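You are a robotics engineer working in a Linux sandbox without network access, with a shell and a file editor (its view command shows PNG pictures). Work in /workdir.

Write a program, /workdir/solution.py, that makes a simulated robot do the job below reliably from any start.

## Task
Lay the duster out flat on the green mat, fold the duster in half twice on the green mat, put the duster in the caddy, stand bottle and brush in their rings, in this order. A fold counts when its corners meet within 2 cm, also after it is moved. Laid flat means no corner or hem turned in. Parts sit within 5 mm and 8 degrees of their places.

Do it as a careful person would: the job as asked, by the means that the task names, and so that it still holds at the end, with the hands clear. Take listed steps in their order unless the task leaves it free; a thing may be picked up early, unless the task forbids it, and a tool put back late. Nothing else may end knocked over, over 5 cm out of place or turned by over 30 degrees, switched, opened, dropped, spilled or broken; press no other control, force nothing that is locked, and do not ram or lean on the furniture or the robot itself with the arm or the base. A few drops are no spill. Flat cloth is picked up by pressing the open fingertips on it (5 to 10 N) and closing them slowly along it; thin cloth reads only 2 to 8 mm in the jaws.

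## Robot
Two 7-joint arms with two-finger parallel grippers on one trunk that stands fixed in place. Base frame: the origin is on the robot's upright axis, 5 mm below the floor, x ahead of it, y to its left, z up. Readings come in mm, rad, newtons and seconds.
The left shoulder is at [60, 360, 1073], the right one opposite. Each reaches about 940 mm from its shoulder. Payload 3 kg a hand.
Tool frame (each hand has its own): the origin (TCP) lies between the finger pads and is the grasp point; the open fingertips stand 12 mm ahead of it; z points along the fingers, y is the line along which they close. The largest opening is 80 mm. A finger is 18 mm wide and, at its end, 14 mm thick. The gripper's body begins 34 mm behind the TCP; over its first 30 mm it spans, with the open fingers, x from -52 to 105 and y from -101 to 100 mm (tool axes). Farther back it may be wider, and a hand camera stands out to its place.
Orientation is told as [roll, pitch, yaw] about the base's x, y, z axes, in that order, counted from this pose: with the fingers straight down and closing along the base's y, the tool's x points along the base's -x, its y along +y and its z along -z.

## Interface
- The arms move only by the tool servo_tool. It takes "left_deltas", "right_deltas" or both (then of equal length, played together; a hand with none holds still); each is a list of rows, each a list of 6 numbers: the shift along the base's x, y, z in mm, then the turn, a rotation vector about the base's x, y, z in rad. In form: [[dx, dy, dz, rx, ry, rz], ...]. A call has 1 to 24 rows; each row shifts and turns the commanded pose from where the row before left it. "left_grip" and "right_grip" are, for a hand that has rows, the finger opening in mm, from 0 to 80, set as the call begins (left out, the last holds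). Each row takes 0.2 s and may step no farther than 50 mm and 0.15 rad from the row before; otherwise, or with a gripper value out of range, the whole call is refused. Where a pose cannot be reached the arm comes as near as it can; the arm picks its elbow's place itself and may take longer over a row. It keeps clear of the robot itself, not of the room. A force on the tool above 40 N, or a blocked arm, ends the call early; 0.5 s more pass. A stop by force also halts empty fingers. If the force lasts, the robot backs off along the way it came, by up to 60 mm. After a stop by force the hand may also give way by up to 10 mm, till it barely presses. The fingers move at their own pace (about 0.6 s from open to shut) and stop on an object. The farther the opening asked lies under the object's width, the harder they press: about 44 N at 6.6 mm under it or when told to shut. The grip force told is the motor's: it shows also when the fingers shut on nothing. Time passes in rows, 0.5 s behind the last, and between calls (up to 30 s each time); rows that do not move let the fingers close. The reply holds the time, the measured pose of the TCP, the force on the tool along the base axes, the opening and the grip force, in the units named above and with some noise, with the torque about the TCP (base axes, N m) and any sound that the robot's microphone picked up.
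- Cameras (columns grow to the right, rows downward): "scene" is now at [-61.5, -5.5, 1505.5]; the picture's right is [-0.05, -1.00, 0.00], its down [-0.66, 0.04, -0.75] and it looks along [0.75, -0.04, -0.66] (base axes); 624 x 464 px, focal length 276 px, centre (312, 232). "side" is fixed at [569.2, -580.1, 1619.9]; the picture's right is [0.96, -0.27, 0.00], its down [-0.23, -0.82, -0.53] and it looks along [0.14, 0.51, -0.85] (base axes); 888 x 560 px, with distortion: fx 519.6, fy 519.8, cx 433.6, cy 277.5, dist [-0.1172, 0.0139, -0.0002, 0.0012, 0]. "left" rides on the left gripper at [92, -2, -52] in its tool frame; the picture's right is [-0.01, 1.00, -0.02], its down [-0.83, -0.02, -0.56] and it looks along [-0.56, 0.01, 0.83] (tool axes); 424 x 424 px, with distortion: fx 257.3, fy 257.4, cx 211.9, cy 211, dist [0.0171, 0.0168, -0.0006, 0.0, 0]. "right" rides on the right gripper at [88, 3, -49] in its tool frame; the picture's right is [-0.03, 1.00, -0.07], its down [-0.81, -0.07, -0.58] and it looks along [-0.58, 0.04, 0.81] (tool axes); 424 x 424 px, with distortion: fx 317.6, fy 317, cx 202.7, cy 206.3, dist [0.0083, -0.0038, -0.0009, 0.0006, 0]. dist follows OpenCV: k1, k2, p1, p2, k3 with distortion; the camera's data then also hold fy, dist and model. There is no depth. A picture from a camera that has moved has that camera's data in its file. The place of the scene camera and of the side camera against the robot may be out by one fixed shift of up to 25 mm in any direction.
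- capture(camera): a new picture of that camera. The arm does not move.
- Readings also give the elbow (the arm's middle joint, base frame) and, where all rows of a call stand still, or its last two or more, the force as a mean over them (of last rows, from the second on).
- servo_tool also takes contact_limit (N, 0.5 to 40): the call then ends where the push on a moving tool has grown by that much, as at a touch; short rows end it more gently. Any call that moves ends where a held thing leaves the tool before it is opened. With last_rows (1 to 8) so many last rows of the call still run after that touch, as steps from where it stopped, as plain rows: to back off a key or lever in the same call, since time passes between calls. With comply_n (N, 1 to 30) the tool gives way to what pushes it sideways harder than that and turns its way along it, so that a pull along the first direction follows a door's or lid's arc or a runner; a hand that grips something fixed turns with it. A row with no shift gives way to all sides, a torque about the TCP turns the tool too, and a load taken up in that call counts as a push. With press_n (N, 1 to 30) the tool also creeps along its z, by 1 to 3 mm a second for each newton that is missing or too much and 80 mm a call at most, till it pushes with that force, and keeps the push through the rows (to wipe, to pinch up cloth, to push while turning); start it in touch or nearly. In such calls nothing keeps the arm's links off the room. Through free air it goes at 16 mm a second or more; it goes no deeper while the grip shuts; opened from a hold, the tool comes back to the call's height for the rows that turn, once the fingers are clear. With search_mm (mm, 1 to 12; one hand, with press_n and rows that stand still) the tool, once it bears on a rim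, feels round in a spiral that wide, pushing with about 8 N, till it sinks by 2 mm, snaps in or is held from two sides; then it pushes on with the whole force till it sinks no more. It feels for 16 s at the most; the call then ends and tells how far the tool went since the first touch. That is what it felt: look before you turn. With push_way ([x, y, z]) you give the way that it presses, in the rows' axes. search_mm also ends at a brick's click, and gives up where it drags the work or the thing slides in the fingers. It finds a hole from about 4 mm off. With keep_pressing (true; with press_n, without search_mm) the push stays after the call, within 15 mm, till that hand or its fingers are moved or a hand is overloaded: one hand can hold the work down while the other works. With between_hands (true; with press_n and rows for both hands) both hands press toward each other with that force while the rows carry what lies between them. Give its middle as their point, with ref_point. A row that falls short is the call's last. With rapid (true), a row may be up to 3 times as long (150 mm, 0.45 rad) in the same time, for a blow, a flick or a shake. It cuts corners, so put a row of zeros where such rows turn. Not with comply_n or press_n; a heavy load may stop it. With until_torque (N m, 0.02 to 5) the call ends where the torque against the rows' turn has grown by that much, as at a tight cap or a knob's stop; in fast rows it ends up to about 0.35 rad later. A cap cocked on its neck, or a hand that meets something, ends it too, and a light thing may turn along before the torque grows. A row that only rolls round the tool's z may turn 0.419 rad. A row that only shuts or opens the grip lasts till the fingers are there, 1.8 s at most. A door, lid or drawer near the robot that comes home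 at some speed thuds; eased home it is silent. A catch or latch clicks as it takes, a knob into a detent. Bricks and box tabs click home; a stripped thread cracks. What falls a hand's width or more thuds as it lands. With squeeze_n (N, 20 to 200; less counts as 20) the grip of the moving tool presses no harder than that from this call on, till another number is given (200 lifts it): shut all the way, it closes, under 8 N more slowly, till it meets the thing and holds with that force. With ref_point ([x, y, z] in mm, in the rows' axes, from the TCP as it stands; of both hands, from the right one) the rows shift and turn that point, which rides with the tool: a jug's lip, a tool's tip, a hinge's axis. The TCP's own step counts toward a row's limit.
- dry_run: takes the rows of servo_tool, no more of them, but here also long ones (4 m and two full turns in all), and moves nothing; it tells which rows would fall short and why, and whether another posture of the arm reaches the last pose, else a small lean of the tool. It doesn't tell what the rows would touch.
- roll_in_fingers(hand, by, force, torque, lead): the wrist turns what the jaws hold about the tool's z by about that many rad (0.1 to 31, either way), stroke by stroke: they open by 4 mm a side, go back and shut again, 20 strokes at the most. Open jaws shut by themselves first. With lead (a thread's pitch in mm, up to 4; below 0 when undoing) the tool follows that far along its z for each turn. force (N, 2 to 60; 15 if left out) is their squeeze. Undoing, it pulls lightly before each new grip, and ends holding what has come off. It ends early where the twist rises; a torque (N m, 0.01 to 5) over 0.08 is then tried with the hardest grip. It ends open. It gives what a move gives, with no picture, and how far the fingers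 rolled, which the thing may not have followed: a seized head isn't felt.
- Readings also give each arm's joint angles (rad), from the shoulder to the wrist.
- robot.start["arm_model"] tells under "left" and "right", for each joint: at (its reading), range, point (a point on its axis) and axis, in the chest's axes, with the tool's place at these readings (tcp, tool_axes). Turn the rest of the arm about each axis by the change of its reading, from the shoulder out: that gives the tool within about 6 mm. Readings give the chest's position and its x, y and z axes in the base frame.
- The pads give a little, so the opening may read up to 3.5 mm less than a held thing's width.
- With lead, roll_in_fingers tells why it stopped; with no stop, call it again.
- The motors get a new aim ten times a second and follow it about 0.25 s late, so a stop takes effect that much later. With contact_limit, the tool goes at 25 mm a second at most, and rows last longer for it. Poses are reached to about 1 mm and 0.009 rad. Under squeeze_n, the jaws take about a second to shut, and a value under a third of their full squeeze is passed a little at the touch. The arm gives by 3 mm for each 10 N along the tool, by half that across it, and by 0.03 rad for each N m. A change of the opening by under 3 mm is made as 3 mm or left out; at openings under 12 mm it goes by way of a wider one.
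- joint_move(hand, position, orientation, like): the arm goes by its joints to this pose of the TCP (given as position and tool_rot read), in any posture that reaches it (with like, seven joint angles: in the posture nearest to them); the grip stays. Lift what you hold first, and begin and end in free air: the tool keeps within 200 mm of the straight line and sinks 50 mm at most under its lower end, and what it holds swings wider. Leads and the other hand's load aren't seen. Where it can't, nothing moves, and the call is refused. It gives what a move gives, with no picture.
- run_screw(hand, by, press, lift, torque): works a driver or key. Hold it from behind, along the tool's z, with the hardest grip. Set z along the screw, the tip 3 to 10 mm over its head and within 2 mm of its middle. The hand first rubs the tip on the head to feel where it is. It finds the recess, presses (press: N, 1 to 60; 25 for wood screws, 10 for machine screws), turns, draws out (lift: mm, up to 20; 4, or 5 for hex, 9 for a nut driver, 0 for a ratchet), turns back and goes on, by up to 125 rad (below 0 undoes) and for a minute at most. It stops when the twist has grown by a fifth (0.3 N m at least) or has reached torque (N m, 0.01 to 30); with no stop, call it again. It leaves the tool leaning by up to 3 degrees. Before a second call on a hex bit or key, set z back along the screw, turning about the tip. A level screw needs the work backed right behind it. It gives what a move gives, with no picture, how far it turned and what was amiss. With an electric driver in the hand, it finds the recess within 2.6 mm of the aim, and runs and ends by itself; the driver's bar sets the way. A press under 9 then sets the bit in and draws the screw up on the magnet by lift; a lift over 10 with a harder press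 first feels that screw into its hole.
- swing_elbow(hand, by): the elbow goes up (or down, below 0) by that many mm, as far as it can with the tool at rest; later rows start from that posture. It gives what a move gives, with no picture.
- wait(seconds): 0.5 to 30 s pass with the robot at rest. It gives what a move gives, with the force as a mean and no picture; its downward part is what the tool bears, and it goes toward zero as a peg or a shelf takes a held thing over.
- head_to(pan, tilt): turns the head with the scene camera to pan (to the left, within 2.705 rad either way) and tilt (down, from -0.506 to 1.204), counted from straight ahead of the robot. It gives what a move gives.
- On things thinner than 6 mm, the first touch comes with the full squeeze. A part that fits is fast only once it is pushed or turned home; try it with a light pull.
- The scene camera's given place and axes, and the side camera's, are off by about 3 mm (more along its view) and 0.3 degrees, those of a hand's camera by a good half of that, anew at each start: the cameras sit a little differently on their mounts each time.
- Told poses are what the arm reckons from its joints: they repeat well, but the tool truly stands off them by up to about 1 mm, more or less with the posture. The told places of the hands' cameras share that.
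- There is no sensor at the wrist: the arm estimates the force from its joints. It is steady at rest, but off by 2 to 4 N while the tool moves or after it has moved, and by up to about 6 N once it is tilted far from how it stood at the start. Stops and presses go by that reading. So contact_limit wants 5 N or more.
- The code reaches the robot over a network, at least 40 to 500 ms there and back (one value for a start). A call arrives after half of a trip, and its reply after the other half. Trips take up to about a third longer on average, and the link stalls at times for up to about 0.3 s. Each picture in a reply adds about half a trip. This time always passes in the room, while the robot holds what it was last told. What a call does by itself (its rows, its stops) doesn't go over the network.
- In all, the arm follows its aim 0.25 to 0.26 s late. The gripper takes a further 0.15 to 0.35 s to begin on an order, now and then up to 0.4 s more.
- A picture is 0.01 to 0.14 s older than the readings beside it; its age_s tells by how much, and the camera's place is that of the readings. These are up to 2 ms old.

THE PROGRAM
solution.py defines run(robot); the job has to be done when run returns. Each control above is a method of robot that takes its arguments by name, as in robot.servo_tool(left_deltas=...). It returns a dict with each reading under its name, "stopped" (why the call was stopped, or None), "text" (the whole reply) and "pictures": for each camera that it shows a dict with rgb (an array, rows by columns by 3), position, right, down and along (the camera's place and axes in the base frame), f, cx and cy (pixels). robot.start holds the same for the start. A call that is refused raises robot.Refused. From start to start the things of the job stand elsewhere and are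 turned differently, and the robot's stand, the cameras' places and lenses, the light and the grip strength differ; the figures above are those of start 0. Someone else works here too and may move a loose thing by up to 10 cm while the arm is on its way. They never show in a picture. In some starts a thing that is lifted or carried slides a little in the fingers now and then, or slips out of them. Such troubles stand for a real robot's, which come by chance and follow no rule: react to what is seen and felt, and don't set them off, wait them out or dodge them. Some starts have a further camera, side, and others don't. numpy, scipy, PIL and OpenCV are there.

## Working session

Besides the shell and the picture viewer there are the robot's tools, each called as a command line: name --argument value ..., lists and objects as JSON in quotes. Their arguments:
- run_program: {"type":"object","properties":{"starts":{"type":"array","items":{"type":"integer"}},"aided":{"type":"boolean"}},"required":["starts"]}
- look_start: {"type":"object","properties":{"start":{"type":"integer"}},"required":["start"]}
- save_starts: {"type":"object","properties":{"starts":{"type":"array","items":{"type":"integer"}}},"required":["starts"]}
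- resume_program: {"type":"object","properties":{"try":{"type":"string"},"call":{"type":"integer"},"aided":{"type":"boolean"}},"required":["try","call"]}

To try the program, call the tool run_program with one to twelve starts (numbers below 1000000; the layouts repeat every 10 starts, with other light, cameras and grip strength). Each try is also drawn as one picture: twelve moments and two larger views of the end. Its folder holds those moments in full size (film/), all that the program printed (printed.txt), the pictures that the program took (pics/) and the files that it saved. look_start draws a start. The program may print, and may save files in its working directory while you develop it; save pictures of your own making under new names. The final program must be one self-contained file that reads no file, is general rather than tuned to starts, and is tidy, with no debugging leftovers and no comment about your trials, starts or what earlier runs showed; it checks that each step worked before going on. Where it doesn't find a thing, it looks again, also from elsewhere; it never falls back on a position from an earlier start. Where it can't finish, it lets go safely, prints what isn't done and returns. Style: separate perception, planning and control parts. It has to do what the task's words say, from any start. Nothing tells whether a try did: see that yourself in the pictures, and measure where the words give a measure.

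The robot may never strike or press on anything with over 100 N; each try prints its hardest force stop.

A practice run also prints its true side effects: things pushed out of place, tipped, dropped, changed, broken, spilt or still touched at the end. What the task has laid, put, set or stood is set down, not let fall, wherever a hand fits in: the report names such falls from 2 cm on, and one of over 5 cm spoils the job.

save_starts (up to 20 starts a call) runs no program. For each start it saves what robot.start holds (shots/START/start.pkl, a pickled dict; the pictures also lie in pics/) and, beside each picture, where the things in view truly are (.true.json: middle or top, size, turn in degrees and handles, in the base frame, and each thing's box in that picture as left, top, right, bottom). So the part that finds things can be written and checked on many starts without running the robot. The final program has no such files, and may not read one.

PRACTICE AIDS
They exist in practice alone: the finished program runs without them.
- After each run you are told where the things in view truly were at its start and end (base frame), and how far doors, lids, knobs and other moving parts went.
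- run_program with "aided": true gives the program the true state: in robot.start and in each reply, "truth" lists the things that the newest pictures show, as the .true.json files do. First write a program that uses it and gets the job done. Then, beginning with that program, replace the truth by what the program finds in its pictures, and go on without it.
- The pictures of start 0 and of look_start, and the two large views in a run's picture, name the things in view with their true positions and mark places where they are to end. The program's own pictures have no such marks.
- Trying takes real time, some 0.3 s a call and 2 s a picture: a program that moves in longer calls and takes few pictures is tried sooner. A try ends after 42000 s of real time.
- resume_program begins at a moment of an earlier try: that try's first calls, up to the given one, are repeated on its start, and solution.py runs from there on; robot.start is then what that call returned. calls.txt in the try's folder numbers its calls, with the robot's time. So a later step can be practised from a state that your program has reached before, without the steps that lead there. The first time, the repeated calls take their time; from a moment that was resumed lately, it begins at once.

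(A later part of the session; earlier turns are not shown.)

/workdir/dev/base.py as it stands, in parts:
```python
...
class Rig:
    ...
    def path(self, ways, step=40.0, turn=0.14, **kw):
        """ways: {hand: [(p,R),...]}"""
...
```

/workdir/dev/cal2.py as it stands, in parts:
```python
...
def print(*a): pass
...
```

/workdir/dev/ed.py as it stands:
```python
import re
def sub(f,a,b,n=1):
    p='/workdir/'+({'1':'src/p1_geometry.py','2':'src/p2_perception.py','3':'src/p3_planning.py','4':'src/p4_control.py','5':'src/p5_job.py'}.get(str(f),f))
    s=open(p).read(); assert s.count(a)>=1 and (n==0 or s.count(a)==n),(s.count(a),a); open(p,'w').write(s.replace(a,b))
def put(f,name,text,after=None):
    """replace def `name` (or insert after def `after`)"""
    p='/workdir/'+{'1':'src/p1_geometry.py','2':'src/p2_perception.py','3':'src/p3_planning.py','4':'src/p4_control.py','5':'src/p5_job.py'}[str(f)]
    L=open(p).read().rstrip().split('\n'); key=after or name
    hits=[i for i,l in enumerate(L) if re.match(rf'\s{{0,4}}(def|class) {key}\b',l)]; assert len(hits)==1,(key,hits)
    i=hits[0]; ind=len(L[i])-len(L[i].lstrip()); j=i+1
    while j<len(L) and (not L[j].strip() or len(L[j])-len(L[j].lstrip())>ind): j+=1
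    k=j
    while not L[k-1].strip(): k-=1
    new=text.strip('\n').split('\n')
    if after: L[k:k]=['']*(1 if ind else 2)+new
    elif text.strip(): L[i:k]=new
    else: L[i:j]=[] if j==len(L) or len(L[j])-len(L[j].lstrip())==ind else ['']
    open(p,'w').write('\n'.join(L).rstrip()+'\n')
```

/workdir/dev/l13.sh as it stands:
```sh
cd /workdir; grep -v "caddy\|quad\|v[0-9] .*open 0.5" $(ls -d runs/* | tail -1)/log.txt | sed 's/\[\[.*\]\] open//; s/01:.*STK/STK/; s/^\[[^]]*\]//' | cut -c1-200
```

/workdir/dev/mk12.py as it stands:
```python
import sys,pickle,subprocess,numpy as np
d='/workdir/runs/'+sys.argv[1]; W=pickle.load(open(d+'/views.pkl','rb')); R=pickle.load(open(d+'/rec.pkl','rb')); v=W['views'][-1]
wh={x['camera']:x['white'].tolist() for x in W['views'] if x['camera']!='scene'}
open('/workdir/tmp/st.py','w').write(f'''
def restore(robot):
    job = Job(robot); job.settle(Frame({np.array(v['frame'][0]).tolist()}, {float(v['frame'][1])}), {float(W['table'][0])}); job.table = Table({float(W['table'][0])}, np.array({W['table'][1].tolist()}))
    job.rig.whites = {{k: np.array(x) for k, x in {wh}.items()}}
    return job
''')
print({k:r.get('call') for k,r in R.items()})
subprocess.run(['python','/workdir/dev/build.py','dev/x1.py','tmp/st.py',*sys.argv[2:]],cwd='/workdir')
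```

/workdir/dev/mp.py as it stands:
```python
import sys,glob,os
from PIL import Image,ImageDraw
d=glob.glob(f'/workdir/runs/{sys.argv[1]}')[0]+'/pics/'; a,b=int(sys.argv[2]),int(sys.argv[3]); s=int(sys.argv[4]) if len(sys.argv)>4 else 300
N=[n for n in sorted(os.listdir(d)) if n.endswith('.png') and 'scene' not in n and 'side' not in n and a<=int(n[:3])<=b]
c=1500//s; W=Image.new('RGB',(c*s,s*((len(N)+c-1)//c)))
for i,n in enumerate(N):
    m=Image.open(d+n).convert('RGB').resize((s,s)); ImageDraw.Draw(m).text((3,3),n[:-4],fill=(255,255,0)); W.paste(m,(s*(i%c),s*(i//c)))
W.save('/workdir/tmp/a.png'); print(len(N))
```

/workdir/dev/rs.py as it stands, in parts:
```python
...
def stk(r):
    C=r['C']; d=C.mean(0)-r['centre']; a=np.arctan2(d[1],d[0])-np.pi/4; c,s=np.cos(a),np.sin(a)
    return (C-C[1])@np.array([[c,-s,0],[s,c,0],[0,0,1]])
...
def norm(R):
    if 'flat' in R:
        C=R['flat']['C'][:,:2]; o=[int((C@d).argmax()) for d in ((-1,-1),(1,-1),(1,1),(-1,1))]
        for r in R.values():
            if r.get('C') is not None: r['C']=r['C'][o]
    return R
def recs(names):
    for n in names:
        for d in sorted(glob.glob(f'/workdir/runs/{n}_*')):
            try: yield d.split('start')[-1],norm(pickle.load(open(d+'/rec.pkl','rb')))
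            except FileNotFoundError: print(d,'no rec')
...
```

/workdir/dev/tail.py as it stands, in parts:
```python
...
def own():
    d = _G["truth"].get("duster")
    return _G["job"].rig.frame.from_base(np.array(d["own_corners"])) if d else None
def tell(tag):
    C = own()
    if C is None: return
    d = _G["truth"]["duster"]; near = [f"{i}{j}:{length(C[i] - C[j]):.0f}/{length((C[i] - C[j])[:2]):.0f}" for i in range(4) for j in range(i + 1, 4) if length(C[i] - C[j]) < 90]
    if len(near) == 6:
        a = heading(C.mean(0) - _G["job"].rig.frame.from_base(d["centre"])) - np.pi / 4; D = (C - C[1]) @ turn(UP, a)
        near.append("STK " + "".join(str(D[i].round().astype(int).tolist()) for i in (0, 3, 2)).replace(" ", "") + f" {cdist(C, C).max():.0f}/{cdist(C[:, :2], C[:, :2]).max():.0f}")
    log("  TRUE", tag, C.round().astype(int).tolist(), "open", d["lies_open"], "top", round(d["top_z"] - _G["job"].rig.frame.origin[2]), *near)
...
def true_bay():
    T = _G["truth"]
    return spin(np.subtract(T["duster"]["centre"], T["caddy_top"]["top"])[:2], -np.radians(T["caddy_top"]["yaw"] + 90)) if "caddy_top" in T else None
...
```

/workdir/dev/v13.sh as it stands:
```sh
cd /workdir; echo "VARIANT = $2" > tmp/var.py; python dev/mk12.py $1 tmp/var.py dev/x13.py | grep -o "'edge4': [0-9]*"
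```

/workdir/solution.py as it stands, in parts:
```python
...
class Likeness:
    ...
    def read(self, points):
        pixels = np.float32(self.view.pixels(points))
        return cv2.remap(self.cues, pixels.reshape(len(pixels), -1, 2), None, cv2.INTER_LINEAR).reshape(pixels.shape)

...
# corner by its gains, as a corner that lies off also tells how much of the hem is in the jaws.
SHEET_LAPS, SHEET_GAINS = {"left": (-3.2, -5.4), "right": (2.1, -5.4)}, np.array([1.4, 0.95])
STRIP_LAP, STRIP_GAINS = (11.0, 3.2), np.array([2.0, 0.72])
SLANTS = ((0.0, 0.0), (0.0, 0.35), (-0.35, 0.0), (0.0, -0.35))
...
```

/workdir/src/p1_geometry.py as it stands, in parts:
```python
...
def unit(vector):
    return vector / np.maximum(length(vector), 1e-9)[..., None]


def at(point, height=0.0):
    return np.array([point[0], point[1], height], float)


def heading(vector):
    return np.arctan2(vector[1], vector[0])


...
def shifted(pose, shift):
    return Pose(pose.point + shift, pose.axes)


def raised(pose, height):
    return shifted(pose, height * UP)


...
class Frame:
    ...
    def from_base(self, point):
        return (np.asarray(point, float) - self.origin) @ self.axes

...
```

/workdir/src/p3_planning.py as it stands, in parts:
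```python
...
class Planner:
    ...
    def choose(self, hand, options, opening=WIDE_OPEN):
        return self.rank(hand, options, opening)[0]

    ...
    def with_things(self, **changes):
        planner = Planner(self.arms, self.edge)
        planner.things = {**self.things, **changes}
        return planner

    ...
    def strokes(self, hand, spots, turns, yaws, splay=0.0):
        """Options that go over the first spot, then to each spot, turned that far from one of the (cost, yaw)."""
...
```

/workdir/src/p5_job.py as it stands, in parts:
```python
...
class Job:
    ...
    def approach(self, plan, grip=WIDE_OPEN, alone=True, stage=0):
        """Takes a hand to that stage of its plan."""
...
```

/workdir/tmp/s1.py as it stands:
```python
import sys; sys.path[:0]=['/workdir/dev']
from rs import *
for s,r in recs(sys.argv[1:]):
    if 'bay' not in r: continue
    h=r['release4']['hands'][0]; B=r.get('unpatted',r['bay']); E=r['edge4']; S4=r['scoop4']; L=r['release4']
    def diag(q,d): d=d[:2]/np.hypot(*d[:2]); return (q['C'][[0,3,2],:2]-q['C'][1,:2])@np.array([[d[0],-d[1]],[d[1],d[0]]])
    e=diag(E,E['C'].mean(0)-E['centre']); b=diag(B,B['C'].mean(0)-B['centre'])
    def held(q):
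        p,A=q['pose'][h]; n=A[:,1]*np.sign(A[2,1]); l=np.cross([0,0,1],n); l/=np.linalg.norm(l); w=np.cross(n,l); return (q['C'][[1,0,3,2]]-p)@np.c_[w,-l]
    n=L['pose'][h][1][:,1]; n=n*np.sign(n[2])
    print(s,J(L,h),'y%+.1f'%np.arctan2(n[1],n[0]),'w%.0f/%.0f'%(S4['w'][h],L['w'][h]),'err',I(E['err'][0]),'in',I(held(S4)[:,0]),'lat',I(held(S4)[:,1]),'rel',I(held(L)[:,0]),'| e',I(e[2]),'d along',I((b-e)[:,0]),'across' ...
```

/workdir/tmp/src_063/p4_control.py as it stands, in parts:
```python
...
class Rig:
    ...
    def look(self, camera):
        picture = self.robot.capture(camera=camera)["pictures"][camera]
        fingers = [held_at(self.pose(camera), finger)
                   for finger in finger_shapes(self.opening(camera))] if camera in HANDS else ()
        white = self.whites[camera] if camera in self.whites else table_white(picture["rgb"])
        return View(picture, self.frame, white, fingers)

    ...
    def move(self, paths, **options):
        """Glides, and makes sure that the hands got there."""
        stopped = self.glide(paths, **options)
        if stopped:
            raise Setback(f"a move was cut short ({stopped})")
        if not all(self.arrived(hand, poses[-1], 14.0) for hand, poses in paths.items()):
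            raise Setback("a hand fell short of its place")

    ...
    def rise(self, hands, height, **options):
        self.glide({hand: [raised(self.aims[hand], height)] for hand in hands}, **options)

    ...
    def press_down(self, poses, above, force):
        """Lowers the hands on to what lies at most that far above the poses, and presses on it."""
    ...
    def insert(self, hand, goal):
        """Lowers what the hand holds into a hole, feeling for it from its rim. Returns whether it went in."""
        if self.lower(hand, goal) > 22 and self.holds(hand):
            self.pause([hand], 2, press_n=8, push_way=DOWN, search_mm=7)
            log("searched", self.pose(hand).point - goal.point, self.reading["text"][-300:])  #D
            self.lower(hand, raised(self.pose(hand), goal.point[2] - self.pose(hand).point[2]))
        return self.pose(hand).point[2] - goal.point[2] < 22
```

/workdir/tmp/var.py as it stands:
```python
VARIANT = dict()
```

resume_program --try "069_start235" --call 227 --aided true

```text
start 235: the program ran to its end; ended at 622 s after 27 calls; force stops 0; side effects: none; picture: runs/070_start235/film.png
truly, at the start (base frame, mm): duster middle [831.0, -393.0, 756.0], its own corners [[811.0, -406.0, 739.0], [896.0, -488.0, 739.0], [844.0, -273.0, 741.0], [685.0, -360.0, 741.0]], 33% lying open; green mat top [770.0, -208.0, 736.0], turned -89.0 degrees; caddy top [757.0, 81.0, 740.0], turned -79.0 degrees; caddy middle [796.0, 88.0, 756.0], turned -79.0 degrees; shelf cleaner bottle middle [813.0, 277.0, 807.0], turned -110.0 degrees; round shelf brush middle [689.0, 265.0, 784.0], turned -75.0 degrees
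truly, at the end (base frame, mm): duster middle [753.0, 85.0, 755.0], its own corners [[694.0, 3.0, 749.0], [693.0, 0.0, 743.0], [706.0, 7.0, 763.0], [700.0, 2.0, 758.0]], 23% lying open; green mat top [770.0, -208.0, 736.0], turned -89.0 degrees; caddy top [757.0, 81.0, 740.0], turned -79.0 degrees; caddy middle [796.0, 88.0, 756.0], turned -79.0 degrees; shelf cleaner bottle middle [813.0, 277.0, 807.0], turned -110.0 degrees; round shelf brush middle [689.0, 265.0, 784.0], turned -75.0 degrees
truly, parts that move: ceiling light switch turns from -7 (shut) to 7 (open) degrees: 7 at the start, 7 to 7 on the way, 7 at the end
```

```bash
cd /workdir; sh dev/l13.sh; sh dev/v13.sh 069_start235 "dict(loose=1,gap=26)"
```

```text
 part bottle [(1.0, array([ 48.1, 488.6]))]
 part brush [(0.76, array([-76.2, 477.7]))]
   TRUE v1  0.26 top 41 STK [6,3,8][4,8,18][-3,8,23] 25/11
 {} left 43.0
 scooped [(9.2, array([-200.7,  -40.5,   37.8]), array([10.,  0., -0.]))]
   TRUE peek  0.24 top 51 STK [4,-1,5][3,4,10][-3,4,10] 11/8
   TRUE held  0.21 top 63 STK [2,-1,5][-1,-2,10][-6,-1,7] 10/8
   TRUE open  0.22 top 60 STK [0,-4,6][-4,-6,13][-11,-6,15] 20/13
   TRUE up  0.23 top 47 STK [-2,-3,6][-7,-1,15][-14,-4,20] 25/15
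 END calls 27
'edge4': 227
```

resume_program --try "069_start235" --call 227 --aided true

```text
start 235: the program ran to its end; ended at 638 s after 31 calls; force stops 0; side effects: none; picture: runs/071_start235/film.png
truly, at the start (base frame, mm): duster middle [831.0, -393.0, 756.0], its own corners [[811.0, -406.0, 739.0], [896.0, -488.0, 739.0], [844.0, -273.0, 741.0], [685.0, -360.0, 741.0]], 33% lying open; green mat top [770.0, -208.0, 736.0], turned -89.0 degrees; caddy top [757.0, 81.0, 740.0], turned -79.0 degrees; caddy middle [796.0, 88.0, 756.0], turned -79.0 degrees; shelf cleaner bottle middle [813.0, 277.0, 807.0], turned -110.0 degrees; round shelf brush middle [689.0, 265.0, 784.0], turned -75.0 degrees
truly, at the end (base frame, mm): duster middle [757.0, 94.0, 757.0], its own corners [[691.0, 24.0, 749.0], [692.0, 22.0, 743.0], [702.0, 18.0, 761.0], [696.0, 17.0, 756.0]], 23% lying open; green mat top [770.0, -208.0, 736.0], turned -89.0 degrees; caddy top [757.0, 81.0, 740.0], turned -79.0 degrees; caddy middle [796.0, 88.0, 756.0], turned -79.0 degrees; shelf cleaner bottle middle [813.0, 277.0, 807.0], turned -110.0 degrees; round shelf brush middle [689.0, 265.0, 784.0], turned -75.0 degrees
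```

```bash
cd /workdir; sh dev/l13.sh
```

```text
 part bottle [(1.0, array([ 48.1, 488.2]))]
 part brush [(0.76, array([-76.4, 477.3]))]
   TRUE v1  0.26 top 41 STK [6,3,8][4,8,18][-3,8,23] 25/11
 {'loose': 1, 'gap': 26} left 43.0
 scooped [(9.5, array([-201.7,  -43.2,   36.7]), array([10., -0., -2.]))]
   TRUE peek  0.24 top 51 STK [4,0,5][3,4,10][-2,4,11] 12/7
   TRUE held  0.2 top 90 STK [3,0,5][2,1,11][-4,1,10] 11/7
   TRUE loose  0.21 top 89 STK [2,-4,7][-4,-7,16][-11,-6,17] 21/13
   TRUE low  0.22 top 56 STK [3,-3,7][-4,-3,16][-12,-3,18] 22/15
   TRUE open  0.23 top 45 STK [1,-2,6][-2,-1,25][-8,1,31] 32/9
   TRUE up  0.23 top 45 STK [1,-2,6][-4,5,13][-10,5,18] 21/13
 END calls 31
```

```bash
cd /workdir; sh dev/v13.sh 069_start235 "dict(out=(26,4))"
```

```text
'edge4': 227
```

resume_program --try "069_start235" --call 227 --aided true

```text
start 235: the program ran to its end; ended at 624 s after 29 calls; force stops 0; side effects: none; picture: runs/072_start235/film.png
truly, at the start (base frame, mm): duster middle [831.0, -393.0, 756.0], its own corners [[811.0, -406.0, 739.0], [896.0, -488.0, 739.0], [844.0, -273.0, 741.0], [685.0, -360.0, 741.0]], 33% lying open; green mat top [770.0, -208.0, 736.0], turned -89.0 degrees; caddy top [757.0, 81.0, 740.0], turned -79.0 degrees; caddy middle [796.0, 88.0, 756.0], turned -79.0 degrees; shelf cleaner bottle middle [813.0, 277.0, 807.0], turned -110.0 degrees; round shelf brush middle [689.0, 265.0, 784.0], turned -75.0 degrees
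truly, at the end (base frame, mm): duster middle [754.0, 86.0, 755.0], its own corners [[690.0, 6.0, 749.0], [692.0, 4.0, 743.0], [704.0, 6.0, 762.0], [696.0, 5.0, 757.0]], 23% lying open; green mat top [770.0, -208.0, 736.0], turned -89.0 degrees; caddy top [757.0, 81.0, 740.0], turned -79.0 degrees; caddy middle [796.0, 88.0, 756.0], turned -79.0 degrees; shelf cleaner bottle middle [813.0, 277.0, 807.0], turned -110.0 degrees; round shelf brush middle [689.0, 265.0, 784.0], turned -75.0 degrees
```

```bash
cd /workdir; sh dev/l13.sh | tail -7; sh dev/v13.sh 069_start235 "dict(lay=LAY[:-2]+((-49,78,0.95),(-62,60,1.0)),out=(26,4))"
```

```text
 scooped [(9.5, array([-201.6,  -41.8,   37.4]), array([10.,  0., -2.]))]
   TRUE peek  0.24 top 51 STK [4,-1,4][3,6,10][-3,4,10] 12/8
   TRUE held  0.21 top 63 STK [2,-2,5][-1,-2,11][-7,-2,8] 11/9
   TRUE open  0.22 top 60 STK [1,-4,5][-4,-5,13][-10,-2,16] 19/11
   TRUE out  0.23 top 48 STK [2,-2,6][-4,0,14][-12,0,19] 23/14
   TRUE up  0.23 top 48 STK [2,-2,6][-4,0,14][-12,0,19] 23/14
 END calls 29
'edge4': 227
```

resume_program --try "069_start235" --call 227 --aided true

```text
start 235: the program ran to its end; ended at 628 s after 29 calls; force stops 0; side effects: none; picture: runs/073_start235/film.png
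truly, at the start (base frame, mm): duster middle [831.0, -393.0, 756.0], its own corners [[811.0, -406.0, 739.0], [896.0, -488.0, 739.0], [844.0, -273.0, 741.0], [685.0, -360.0, 741.0]], 33% lying open; green mat top [770.0, -208.0, 736.0], turned -89.0 degrees; caddy top [757.0, 81.0, 740.0], turned -79.0 degrees; caddy middle [796.0, 88.0, 756.0], turned -79.0 degrees; shelf cleaner bottle middle [813.0, 277.0, 807.0], turned -110.0 degrees; round shelf brush middle [689.0, 265.0, 784.0], turned -75.0 degrees
truly, at the end (base frame, mm): duster middle [756.0, 89.0, 754.0], its own corners [[684.0, 14.0, 749.0], [685.0, 12.0, 743.0], [706.0, 7.0, 761.0], [694.0, 7.0, 757.0]], 23% lying open; green mat top [770.0, -208.0, 736.0], turned -89.0 degrees; caddy top [757.0, 81.0, 740.0], turned -79.0 degrees; caddy middle [796.0, 88.0, 756.0], turned -79.0 degrees; shelf cleaner bottle middle [813.0, 277.0, 807.0], turned -110.0 degrees; round shelf brush middle [689.0, 265.0, 784.0], turned -75.0 degrees
```

```bash
cd /workdir; sh dev/l13.sh | tail -8; python dev/mp.py 070_start235 0 999 370; ls runs/070_start235/pics/*.png | wc -l
```

```text
 {'lay': ((83, 255, 0.97), (83, 200, 0.97), (52, 182, 0.9), (13, 152, 0.9), (-23, 112, 0.9), (-49, 78, 0.95), (-62, 60, 1.0)), 'out': (26, 4)} left 60.0
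 scooped [(9.5, array([-200.5,  -41.9,   37.3]), array([10., -0., -2.]))]
   TRUE peek  0.24 top 51 STK [5,-1,5][3,6,11][-3,4,11] 13/9
   TRUE held  0.22 top 77 STK [4,-1,5][2,2,11][-4,1,10] 11/8
   TRUE open  0.22 top 66 STK [1,-5,8][-8,-6,18][-17,-2,20] 27/19
   TRUE out  0.23 top 45 STK [1,-2,6][-8,6,14][-20,7,18] 28/23
   TRUE up  0.23 top 45 STK [1,-2,6][-8,6,14][-20,7,18] 28/23
 END calls 29
9
10
```

View /workdir/tmp/a.png

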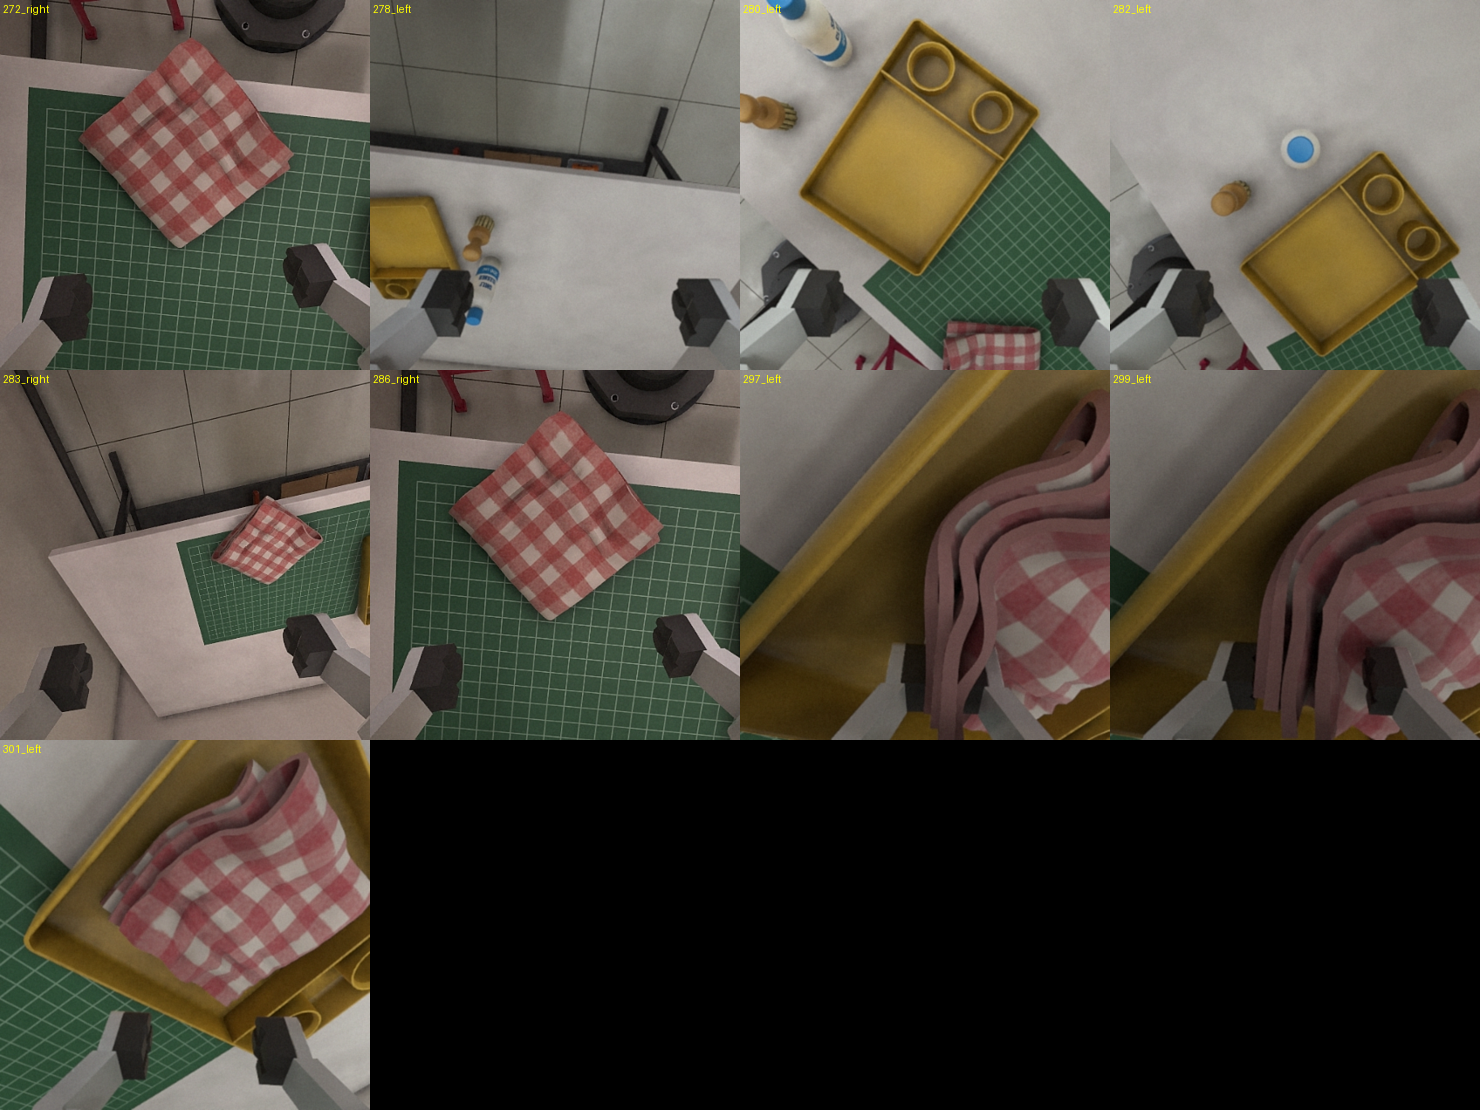

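```bash
cd /workdir; cat >> dev/x13.py <<'E'
    for inset, draw in V.get("pats", ()):
        C = own(); mid = rig.frame.from_base(_G["truth"]["duster"]["centre"])[:2]; c = C[:, :2].mean(0); u = unit(mid - c)
        P = self.planner.with_things(caddy=self.planner.things["caddy"][:4])
        plan = P.choose(hand, [(k, [raised(p, 16) for p in ps]) for k, ps in P.strokes(hand, [c + inset * u], [0], [(0, heading(u)), (0, heading(u) + np.pi)])], 30.0)
        self.approach(plan, grip=30)
        if draw is None: rig.press_down({hand: plan.poses[1]}, 25, 5)
        else: rig.move({hand: [raised(plan.poses[1], draw[1]), shifted(plan.poses[1], at(-draw[0] * u, draw[1]))]}, step=6)
        rig.look(hand); tell(f"pressed {inset} {draw}")
        rig.rise([hand], 80, step=10)
        rig.look(hand); tell(f"after {inset} {draw} {true_bay()}")
E
sh dev/v13.sh 069_start235 "dict(lay=LAY[:-1]+((-69,35,1.35),),out=(24,4),pats=((110,(50,14)),(90,(50,8)),(80,None)))"
```

```text
'edge4': 227
```

resume_program --try "069_start235" --call 227 --aided true

```text
start 235: the program ran to its end; ended at 661 s after 46 calls; force stops 0; side effects: none; picture: runs/074_start235/film.png
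truly, at the start (base frame, mm): duster middle [831.0, -393.0, 756.0], its own corners [[811.0, -406.0, 739.0], [896.0, -488.0, 739.0], [844.0, -273.0, 741.0], [685.0, -360.0, 741.0]], 33% lying open; green mat top [770.0, -208.0, 736.0], turned -89.0 degrees; caddy top [757.0, 81.0, 740.0], turned -79.0 degrees; caddy middle [796.0, 88.0, 756.0], turned -79.0 degrees; shelf cleaner bottle middle [813.0, 277.0, 807.0], turned -110.0 degrees; round shelf brush middle [689.0, 265.0, 784.0], turned -75.0 degrees
truly, at the end (base frame, mm): duster middle [753.0, 82.0, 754.0], its own corners [[686.0, 0.0, 749.0], [688.0, -3.0, 743.0], [701.0, 0.0, 762.0], [695.0, -3.0, 757.0]], 24% lying open; green mat top [770.0, -208.0, 736.0], turned -89.0 degrees; caddy top [757.0, 81.0, 740.0], turned -79.0 degrees; caddy middle [796.0, 88.0, 756.0], turned -79.0 degrees; shelf cleaner bottle middle [813.0, 277.0, 807.0], turned -110.0 degrees; round shelf brush middle [689.0, 265.0, 784.0], turned -75.0 degrees
```

```bash
cd /workdir; sh dev/l13.sh | tail -13; sh dev/v13.sh 069_start222 "dict(lay=LAY[:-1]+((-69,35,1.35),),out=(24,4),pats=((110,(50,14)),(90,(50,8)),(80,None)))"
```

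```text
   TRUE peek  0.24 top 51 STK [4,0,5][3,6,11][-3,5,11] 13/9
   TRUE held  0.22 top 63 STK [2,-2,6][-1,-2,12][-7,-2,9] 12/9
   TRUE open  0.23 top 57 STK [0,-3,6][-6,-4,13][-13,-4,14] 19/13
   TRUE out  0.24 top 42 STK [1,-4,6][-8,0,14][-14,-2,19] 24/16
   TRUE up  0.24 top 42 STK [1,-4,6][-8,0,14][-14,-2,19] 24/16
   TRUE pressed 110 (50, 14)  0.24 top 42 STK [1,-4,6][-8,0,14][-14,-2,18] 23/16
   TRUE after 110 (50, 14) [-3.7  1.7]  0.24 top 42 STK [1,-4,6][-8,0,14][-14,-2,18] 23/16
   TRUE pressed 90 (50, 8)  0.24 top 42 STK [1,-4,6][-7,0,14][-13,-1,19] 23/15
   TRUE after 90 (50, 8) [-3.7  1.7]  0.24 top 42 STK [1,-4,6][-7,1,14][-13,-1,19] 23/15
 pressed 25 [1.1]
   TRUE pressed 80 None  0.23 top 43 STK [2,-3,6][-7,1,14][-13,-1,19] 23/15
   TRUE after 80 None [-3.7  1.7]  0.24 top 43 STK [2,-3,6][-7,1,14][-13,-1,19] 23/15
 END calls 46
'edge4': 161
```

```bash
cd /workdir; python tmp/s1.py 050 051 | cut -c1-200; grep -h -A8 "def scoop(self, y" runs/051_start145/solution.py; grep -h "^STACK =\|^Ply =" runs/05[01]_start1?5/solution.py
```

```text
130 l z44 d1.3 s+0.0 y+0.8 w9/9 err +2 in +8,+21,+23,+28 lat -3,-13,-4,+1 rel +8,+21,+23,+31 | e +7,+5 d along -7,-4,-4 across +6,+6,+5 off -7,+4
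131 l z43 d1.3 s+0.0 y+1.1 w10/10 err -1 in +15,+26,+31,+26 lat -6,+0,-0,+10 rel +15,+26,+30,+27 | e +5,+16 d along -6,-13,-12 across -4,+4,-1 off -9,-0
132 l z43 d1.3 s+0.0 y+0.8 w10/10 err -0 in +15,+17,+30,+32 lat -14,-13,-4,+5 rel +13,+15,+28,+31 | e +2,+17 d along -10,-4,-3 across -10,-9,-5 off -5,+3
133 r z43 d1.3 s+0.2 y+1.2 w10/10 err -2 in +17,+23,+31,+30 lat -4,-9,-1,+1 rel +14,+24,+31,+30 | e +8,+8 d along -10,-9,-12 across -2,+7,+5 off -7,-1
134 l z42 d1.3 s+0.0 y+1.2 w10/10 err +0 in +18,+21,+30,+24 lat -4,+5,-2,+12 rel +18,+20,+30,+24 | e +2,+15 d along -12,-13,-17 across -5,-6,-9 off -6,-3
135 l z42 d1.3 s-0.0 y+1.0 w10/10 err -0 in +12,+18,+30,+27 lat -5,-12,-8,-7 rel +13,+16,+30,+28 | e +8,+3 d along -7,-7,-8 across +3,+3,+2 off -2,+4
136 l z44 d1.3 s+0.0 y+0.8 w8/8 err -2 in -3,+13,+30,+31 lat +15,+4,+6,-2 rel -1,+12,+30,+31 | e +14,-19 d along +5,+6,+4 across +7,+2,+3 off +1,-4
137 l z43 d1.3 s+0.0 y+0.8 w9/9 err +0 in +10,+25,+30,+29 lat +2,+8,+3,+13 rel +10,+24,+30,+29 | e +4,+10 d along -2,-6,-4 across -4,+0,+3 off -6,-5
138 l z43 d1.3 s-0.0 y+0.8 w9/9 err +1 in +7,+21,+28,+31 lat +8,+2,+5,+7 rel +7,+21,+28,+30 | e +7,-3 d along +1,-4,-3 across -3,+0,+0 off -0,-1
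139 l z43 d1.3 s-0.0 y+0.7 w9/9 err +1 in +2,+16,+29,+27 lat +6,+2,+10,+4 rel +3,+17,+29,+27 | e +9,-1 d along -1,-3,-5 across +4,+8,+5 off -2,-1
140 l z44 d1.3 s-0.0 y+0.8 w9/9 err -2 in +12,+21,+25,+19 lat +11,+11,-2,+10 rel +12,+21,+25,+19 | e -4,-2 d along -7,-7,-9 across +5,-1,-3 off -2,-2
141 l z43 d1.3 s-0.0 y+1.1 w10/9 err -2 in +3,+25,+32,+30 lat -10,-3,+0,+10 rel +3,+24,+32,+30 | e +12,+16 d along -3,-3,-4 across -1,+6,+3 off -7,+2
142 l z44 d1.3 s+0.0 y+0.8 w9/9 err -0 in +14,+23,+32,+31 lat -5,-7,-2,+0 rel +15,+22,+32,+32 | e +7,+6 d along -10,-11,-12 across -11,-12,-14 off -10,-8
143 r z42 d1.3 s+0.2 y+1.2 w9/9 err +4 in -0,+15,+24,+30 lat +15,+10,+3,+7 rel +0,+16,+24,+30 | e +8,-6 d along +2,+4,+2 across -3,-2,-10 off +2,+4
144 l z43 d1.3 s+0.0 y+1.2 w9/9 err -0 in +8,+20,+28,+32 lat +5,-5,+4,+4 rel +7,+20,+28,+32 | e +7,-3 d along -1,-4,-5 across -9,-10,-7 off +1,-7
146 l z41 d1.3 s-0.0 y+0.8 w9/9 err +1 in +17,+25,+30,+30 lat -7,-9,-3,+0 rel +17,+26,+31,+32 | e +7,+10 d along -10,-12,-15 across -13,-15,-14 off -8,-7
147 l z43 d1.3 s-0.0 y+0.8 w9/9 err +1 in +8,+20,+28,+32 lat -0,-10,+1,+3 rel +8,+18,+28,+32 | e +9,+2 d along -2,+1,-3 across -2,+0,+1 off -6,-0
148 l z42 d1.3 s-0.0 y+0.8 w10/10 err +0 in +12,+20,+30,+32 lat +1,-11,+6,+3 rel +12,+19,+30,+31 | e +5,+0 d along -7,-3,-5 across -5,+2,+2 off -6,+1
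149 l z44 d1.3 s+0.0 y+0.7 w9/9 err -2 in +11,+24,+27,+20 lat +18,+15,+12,+1 rel +10,+24,+24,+21 | e +3,-18 d along -6,-9,-13 across +0,-3,-6 off +3,-9
    def scoop(self, y, ply, skew, flip, onward=()):
        """Down before the table's edge, in under the overhanging hem at that y, up to the grip and onward."""
        path = [(SCOOP_REACH - back, z, SCOOP_DIP) for back, z in ((65, 110), (60, ply.under), (0, ply.under))]
        return [Pose(np.array([self.edge + x, y, z]), level_jaws(0.0, dip, skew, flip))
                for x, z, dip in (*path, ply.grip, *onward)]

    def folds(self, y, far_hem, ply):
        """Options that scoop up the hem at that y and take it over to that spot of the far hem."""
        options = []
Ply = namedtuple("Ply", "height overhang under grip thickness path release")
STACK = Ply(4 * LAYER, 40.0, 10.0, (23.0, 34.0, 1.1), 7.0, LAY, 40.0)
Ply = namedtuple("Ply", "height overhang under grip thickness path release")
STACK = Ply(4 * LAYER, 40.0, 10.0, (23.0, 34.0, 1.1), 7.0, LAY, 40.0)
```

```bash
cd /workdir; cat > tmp/opt2.py <<'E'
import sys; sys.path.insert(0,'/workdir/dev')
from rs import *
from scipy.optimize import minimize
E=np.array([[-1,0,.5,0,-.5,0],[0,1,0,0,0,0],[0,0,0,.6,0,-.4],[0,0,1,0,1,0],[0,0,0,1,0,1]],float)
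v=lambda q:stk(q)[[0,3,2],:2].ravel()
A=np.array([np.r_[v(r['fold2']),v(r.get('unpatted',r['bay']))] for s,r in recs('042 044 047 049 052 053 056 057 062 069'.split()+sys.argv[1:]) if 'bay' in r]); A=A[np.abs(A[:,:6]).max(1)<20]; Dl=A[:,6:]-A[:,:6]
t=A[:,4:6].sum(1); k=np.polyfit(t,Dl,1); res=Dl-t[:,None]*k[0]; print(len(A),'stow',Dl.mean(0),Dl.std(0),k[0].round(2).tolist(),'recent',Dl[-29:].mean(0))
res=res+.5*(res[-29:].mean(0)-res.mean(0))
U=np.array([v(r['fold2']) for s,r in recs(sys.argv[1:] or ['069']) if 'bay' in r]); print('mat',U.mean(0),U.std(0))
rng=np.random.default_rng(0); N=30000
Z=(U.mean(0) if sys.argv[1:] else np.array([7,1.6,8.3,3.3,4.5,2.5]))+(rng.standard_t(8,(N,5))*.87*(1.7,2.3,3.,3.7,3.0))@E+rng.normal(0,1,(N,6)); Rr=res[rng.integers(len(res),size=N)]+rng.normal(0,.7,(N,6)); H=rng.normal(18.4,1.7,N)
def gaps(l):
    X=Z+l@E; X=np.stack([X,X+X[:,4:6].sum(1)[:,None]*k[0]+Rr],1).reshape(-1,2,3,2); X=np.concatenate([X,np.zeros((len(X),2,1,2))],2)
    return np.linalg.norm(X[:,:,:,None]-X[:,:,None],axis=-1).max((2,3)),np.hypot(np.linalg.norm(X[:,1,2],axis=-1),H)
def cost(l):
    g,d=gaps(l); s=lambda x:1/(1+np.exp(-(x-20)*2)); return 100*(.6*s(g[:,0]).mean()+s(g[:,1]).mean()+.1*s(d).mean())
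r=minimize(cost,np.zeros(5))
for l in (r.x,np.zeros(5),(0,1,0,1.5,2)): g,d=gaps(np.array(l)); print(np.round(l,1),((g>20).mean(0)*100),(d>20).mean())
E
python tmp/opt2.py
```

```text
96 stow [-1.7 -4.6 -5.5 -5.4 -9.6 -4.8] [3.4 2.9 3.8 3.3 4.1 4.1] [0.12, 0.02, 0.09, 0.07, 0.09, 0.04] recent [-0.1 -5.3 -4.3 -6.5 -8.1 -6.2]
mat [6.8 1.3 8.2 3.  4.4 3.1] [1.3 2.  3.6 3.5 3.3 4.6]
[-0.9  2.3 -1.3  2.2  1.2] [1.8 3.5] 0.4810333333333333
[0. 0. 0. 0. 0.] [0.8 5.3] 0.5648333333333333
[0.  1.  0.  1.5 2. ] [2.1 3.8] 0.49443333333333334
```

```bash
cd /workdir && python - <<'E'
exec(open('/workdir/dev/ed.py').read())
sub(5,'{"left": (-3.2, -5.4), "right": (2.1, -5.4)}','{"left": (-4.0, -5.8), "right": (4.0, -5.8)}')
sub(5,'(11.0, 3.2), np.array([2.0, 0.72])','(12.6, 4.7), np.array([2.0, 0.72])')
E
python dev/build.py final && awk 'length>120' solution.py | wc -l; grep -n "#D\|log(\|rec(\|tell(\|hook_\|open(" solution.py | grep -v "np.log"; cp solution.py tmp/final_075.py; rm -rf tmp/src_075; cp -r src tmp/src_075
```

```text
1841 lines
0
```

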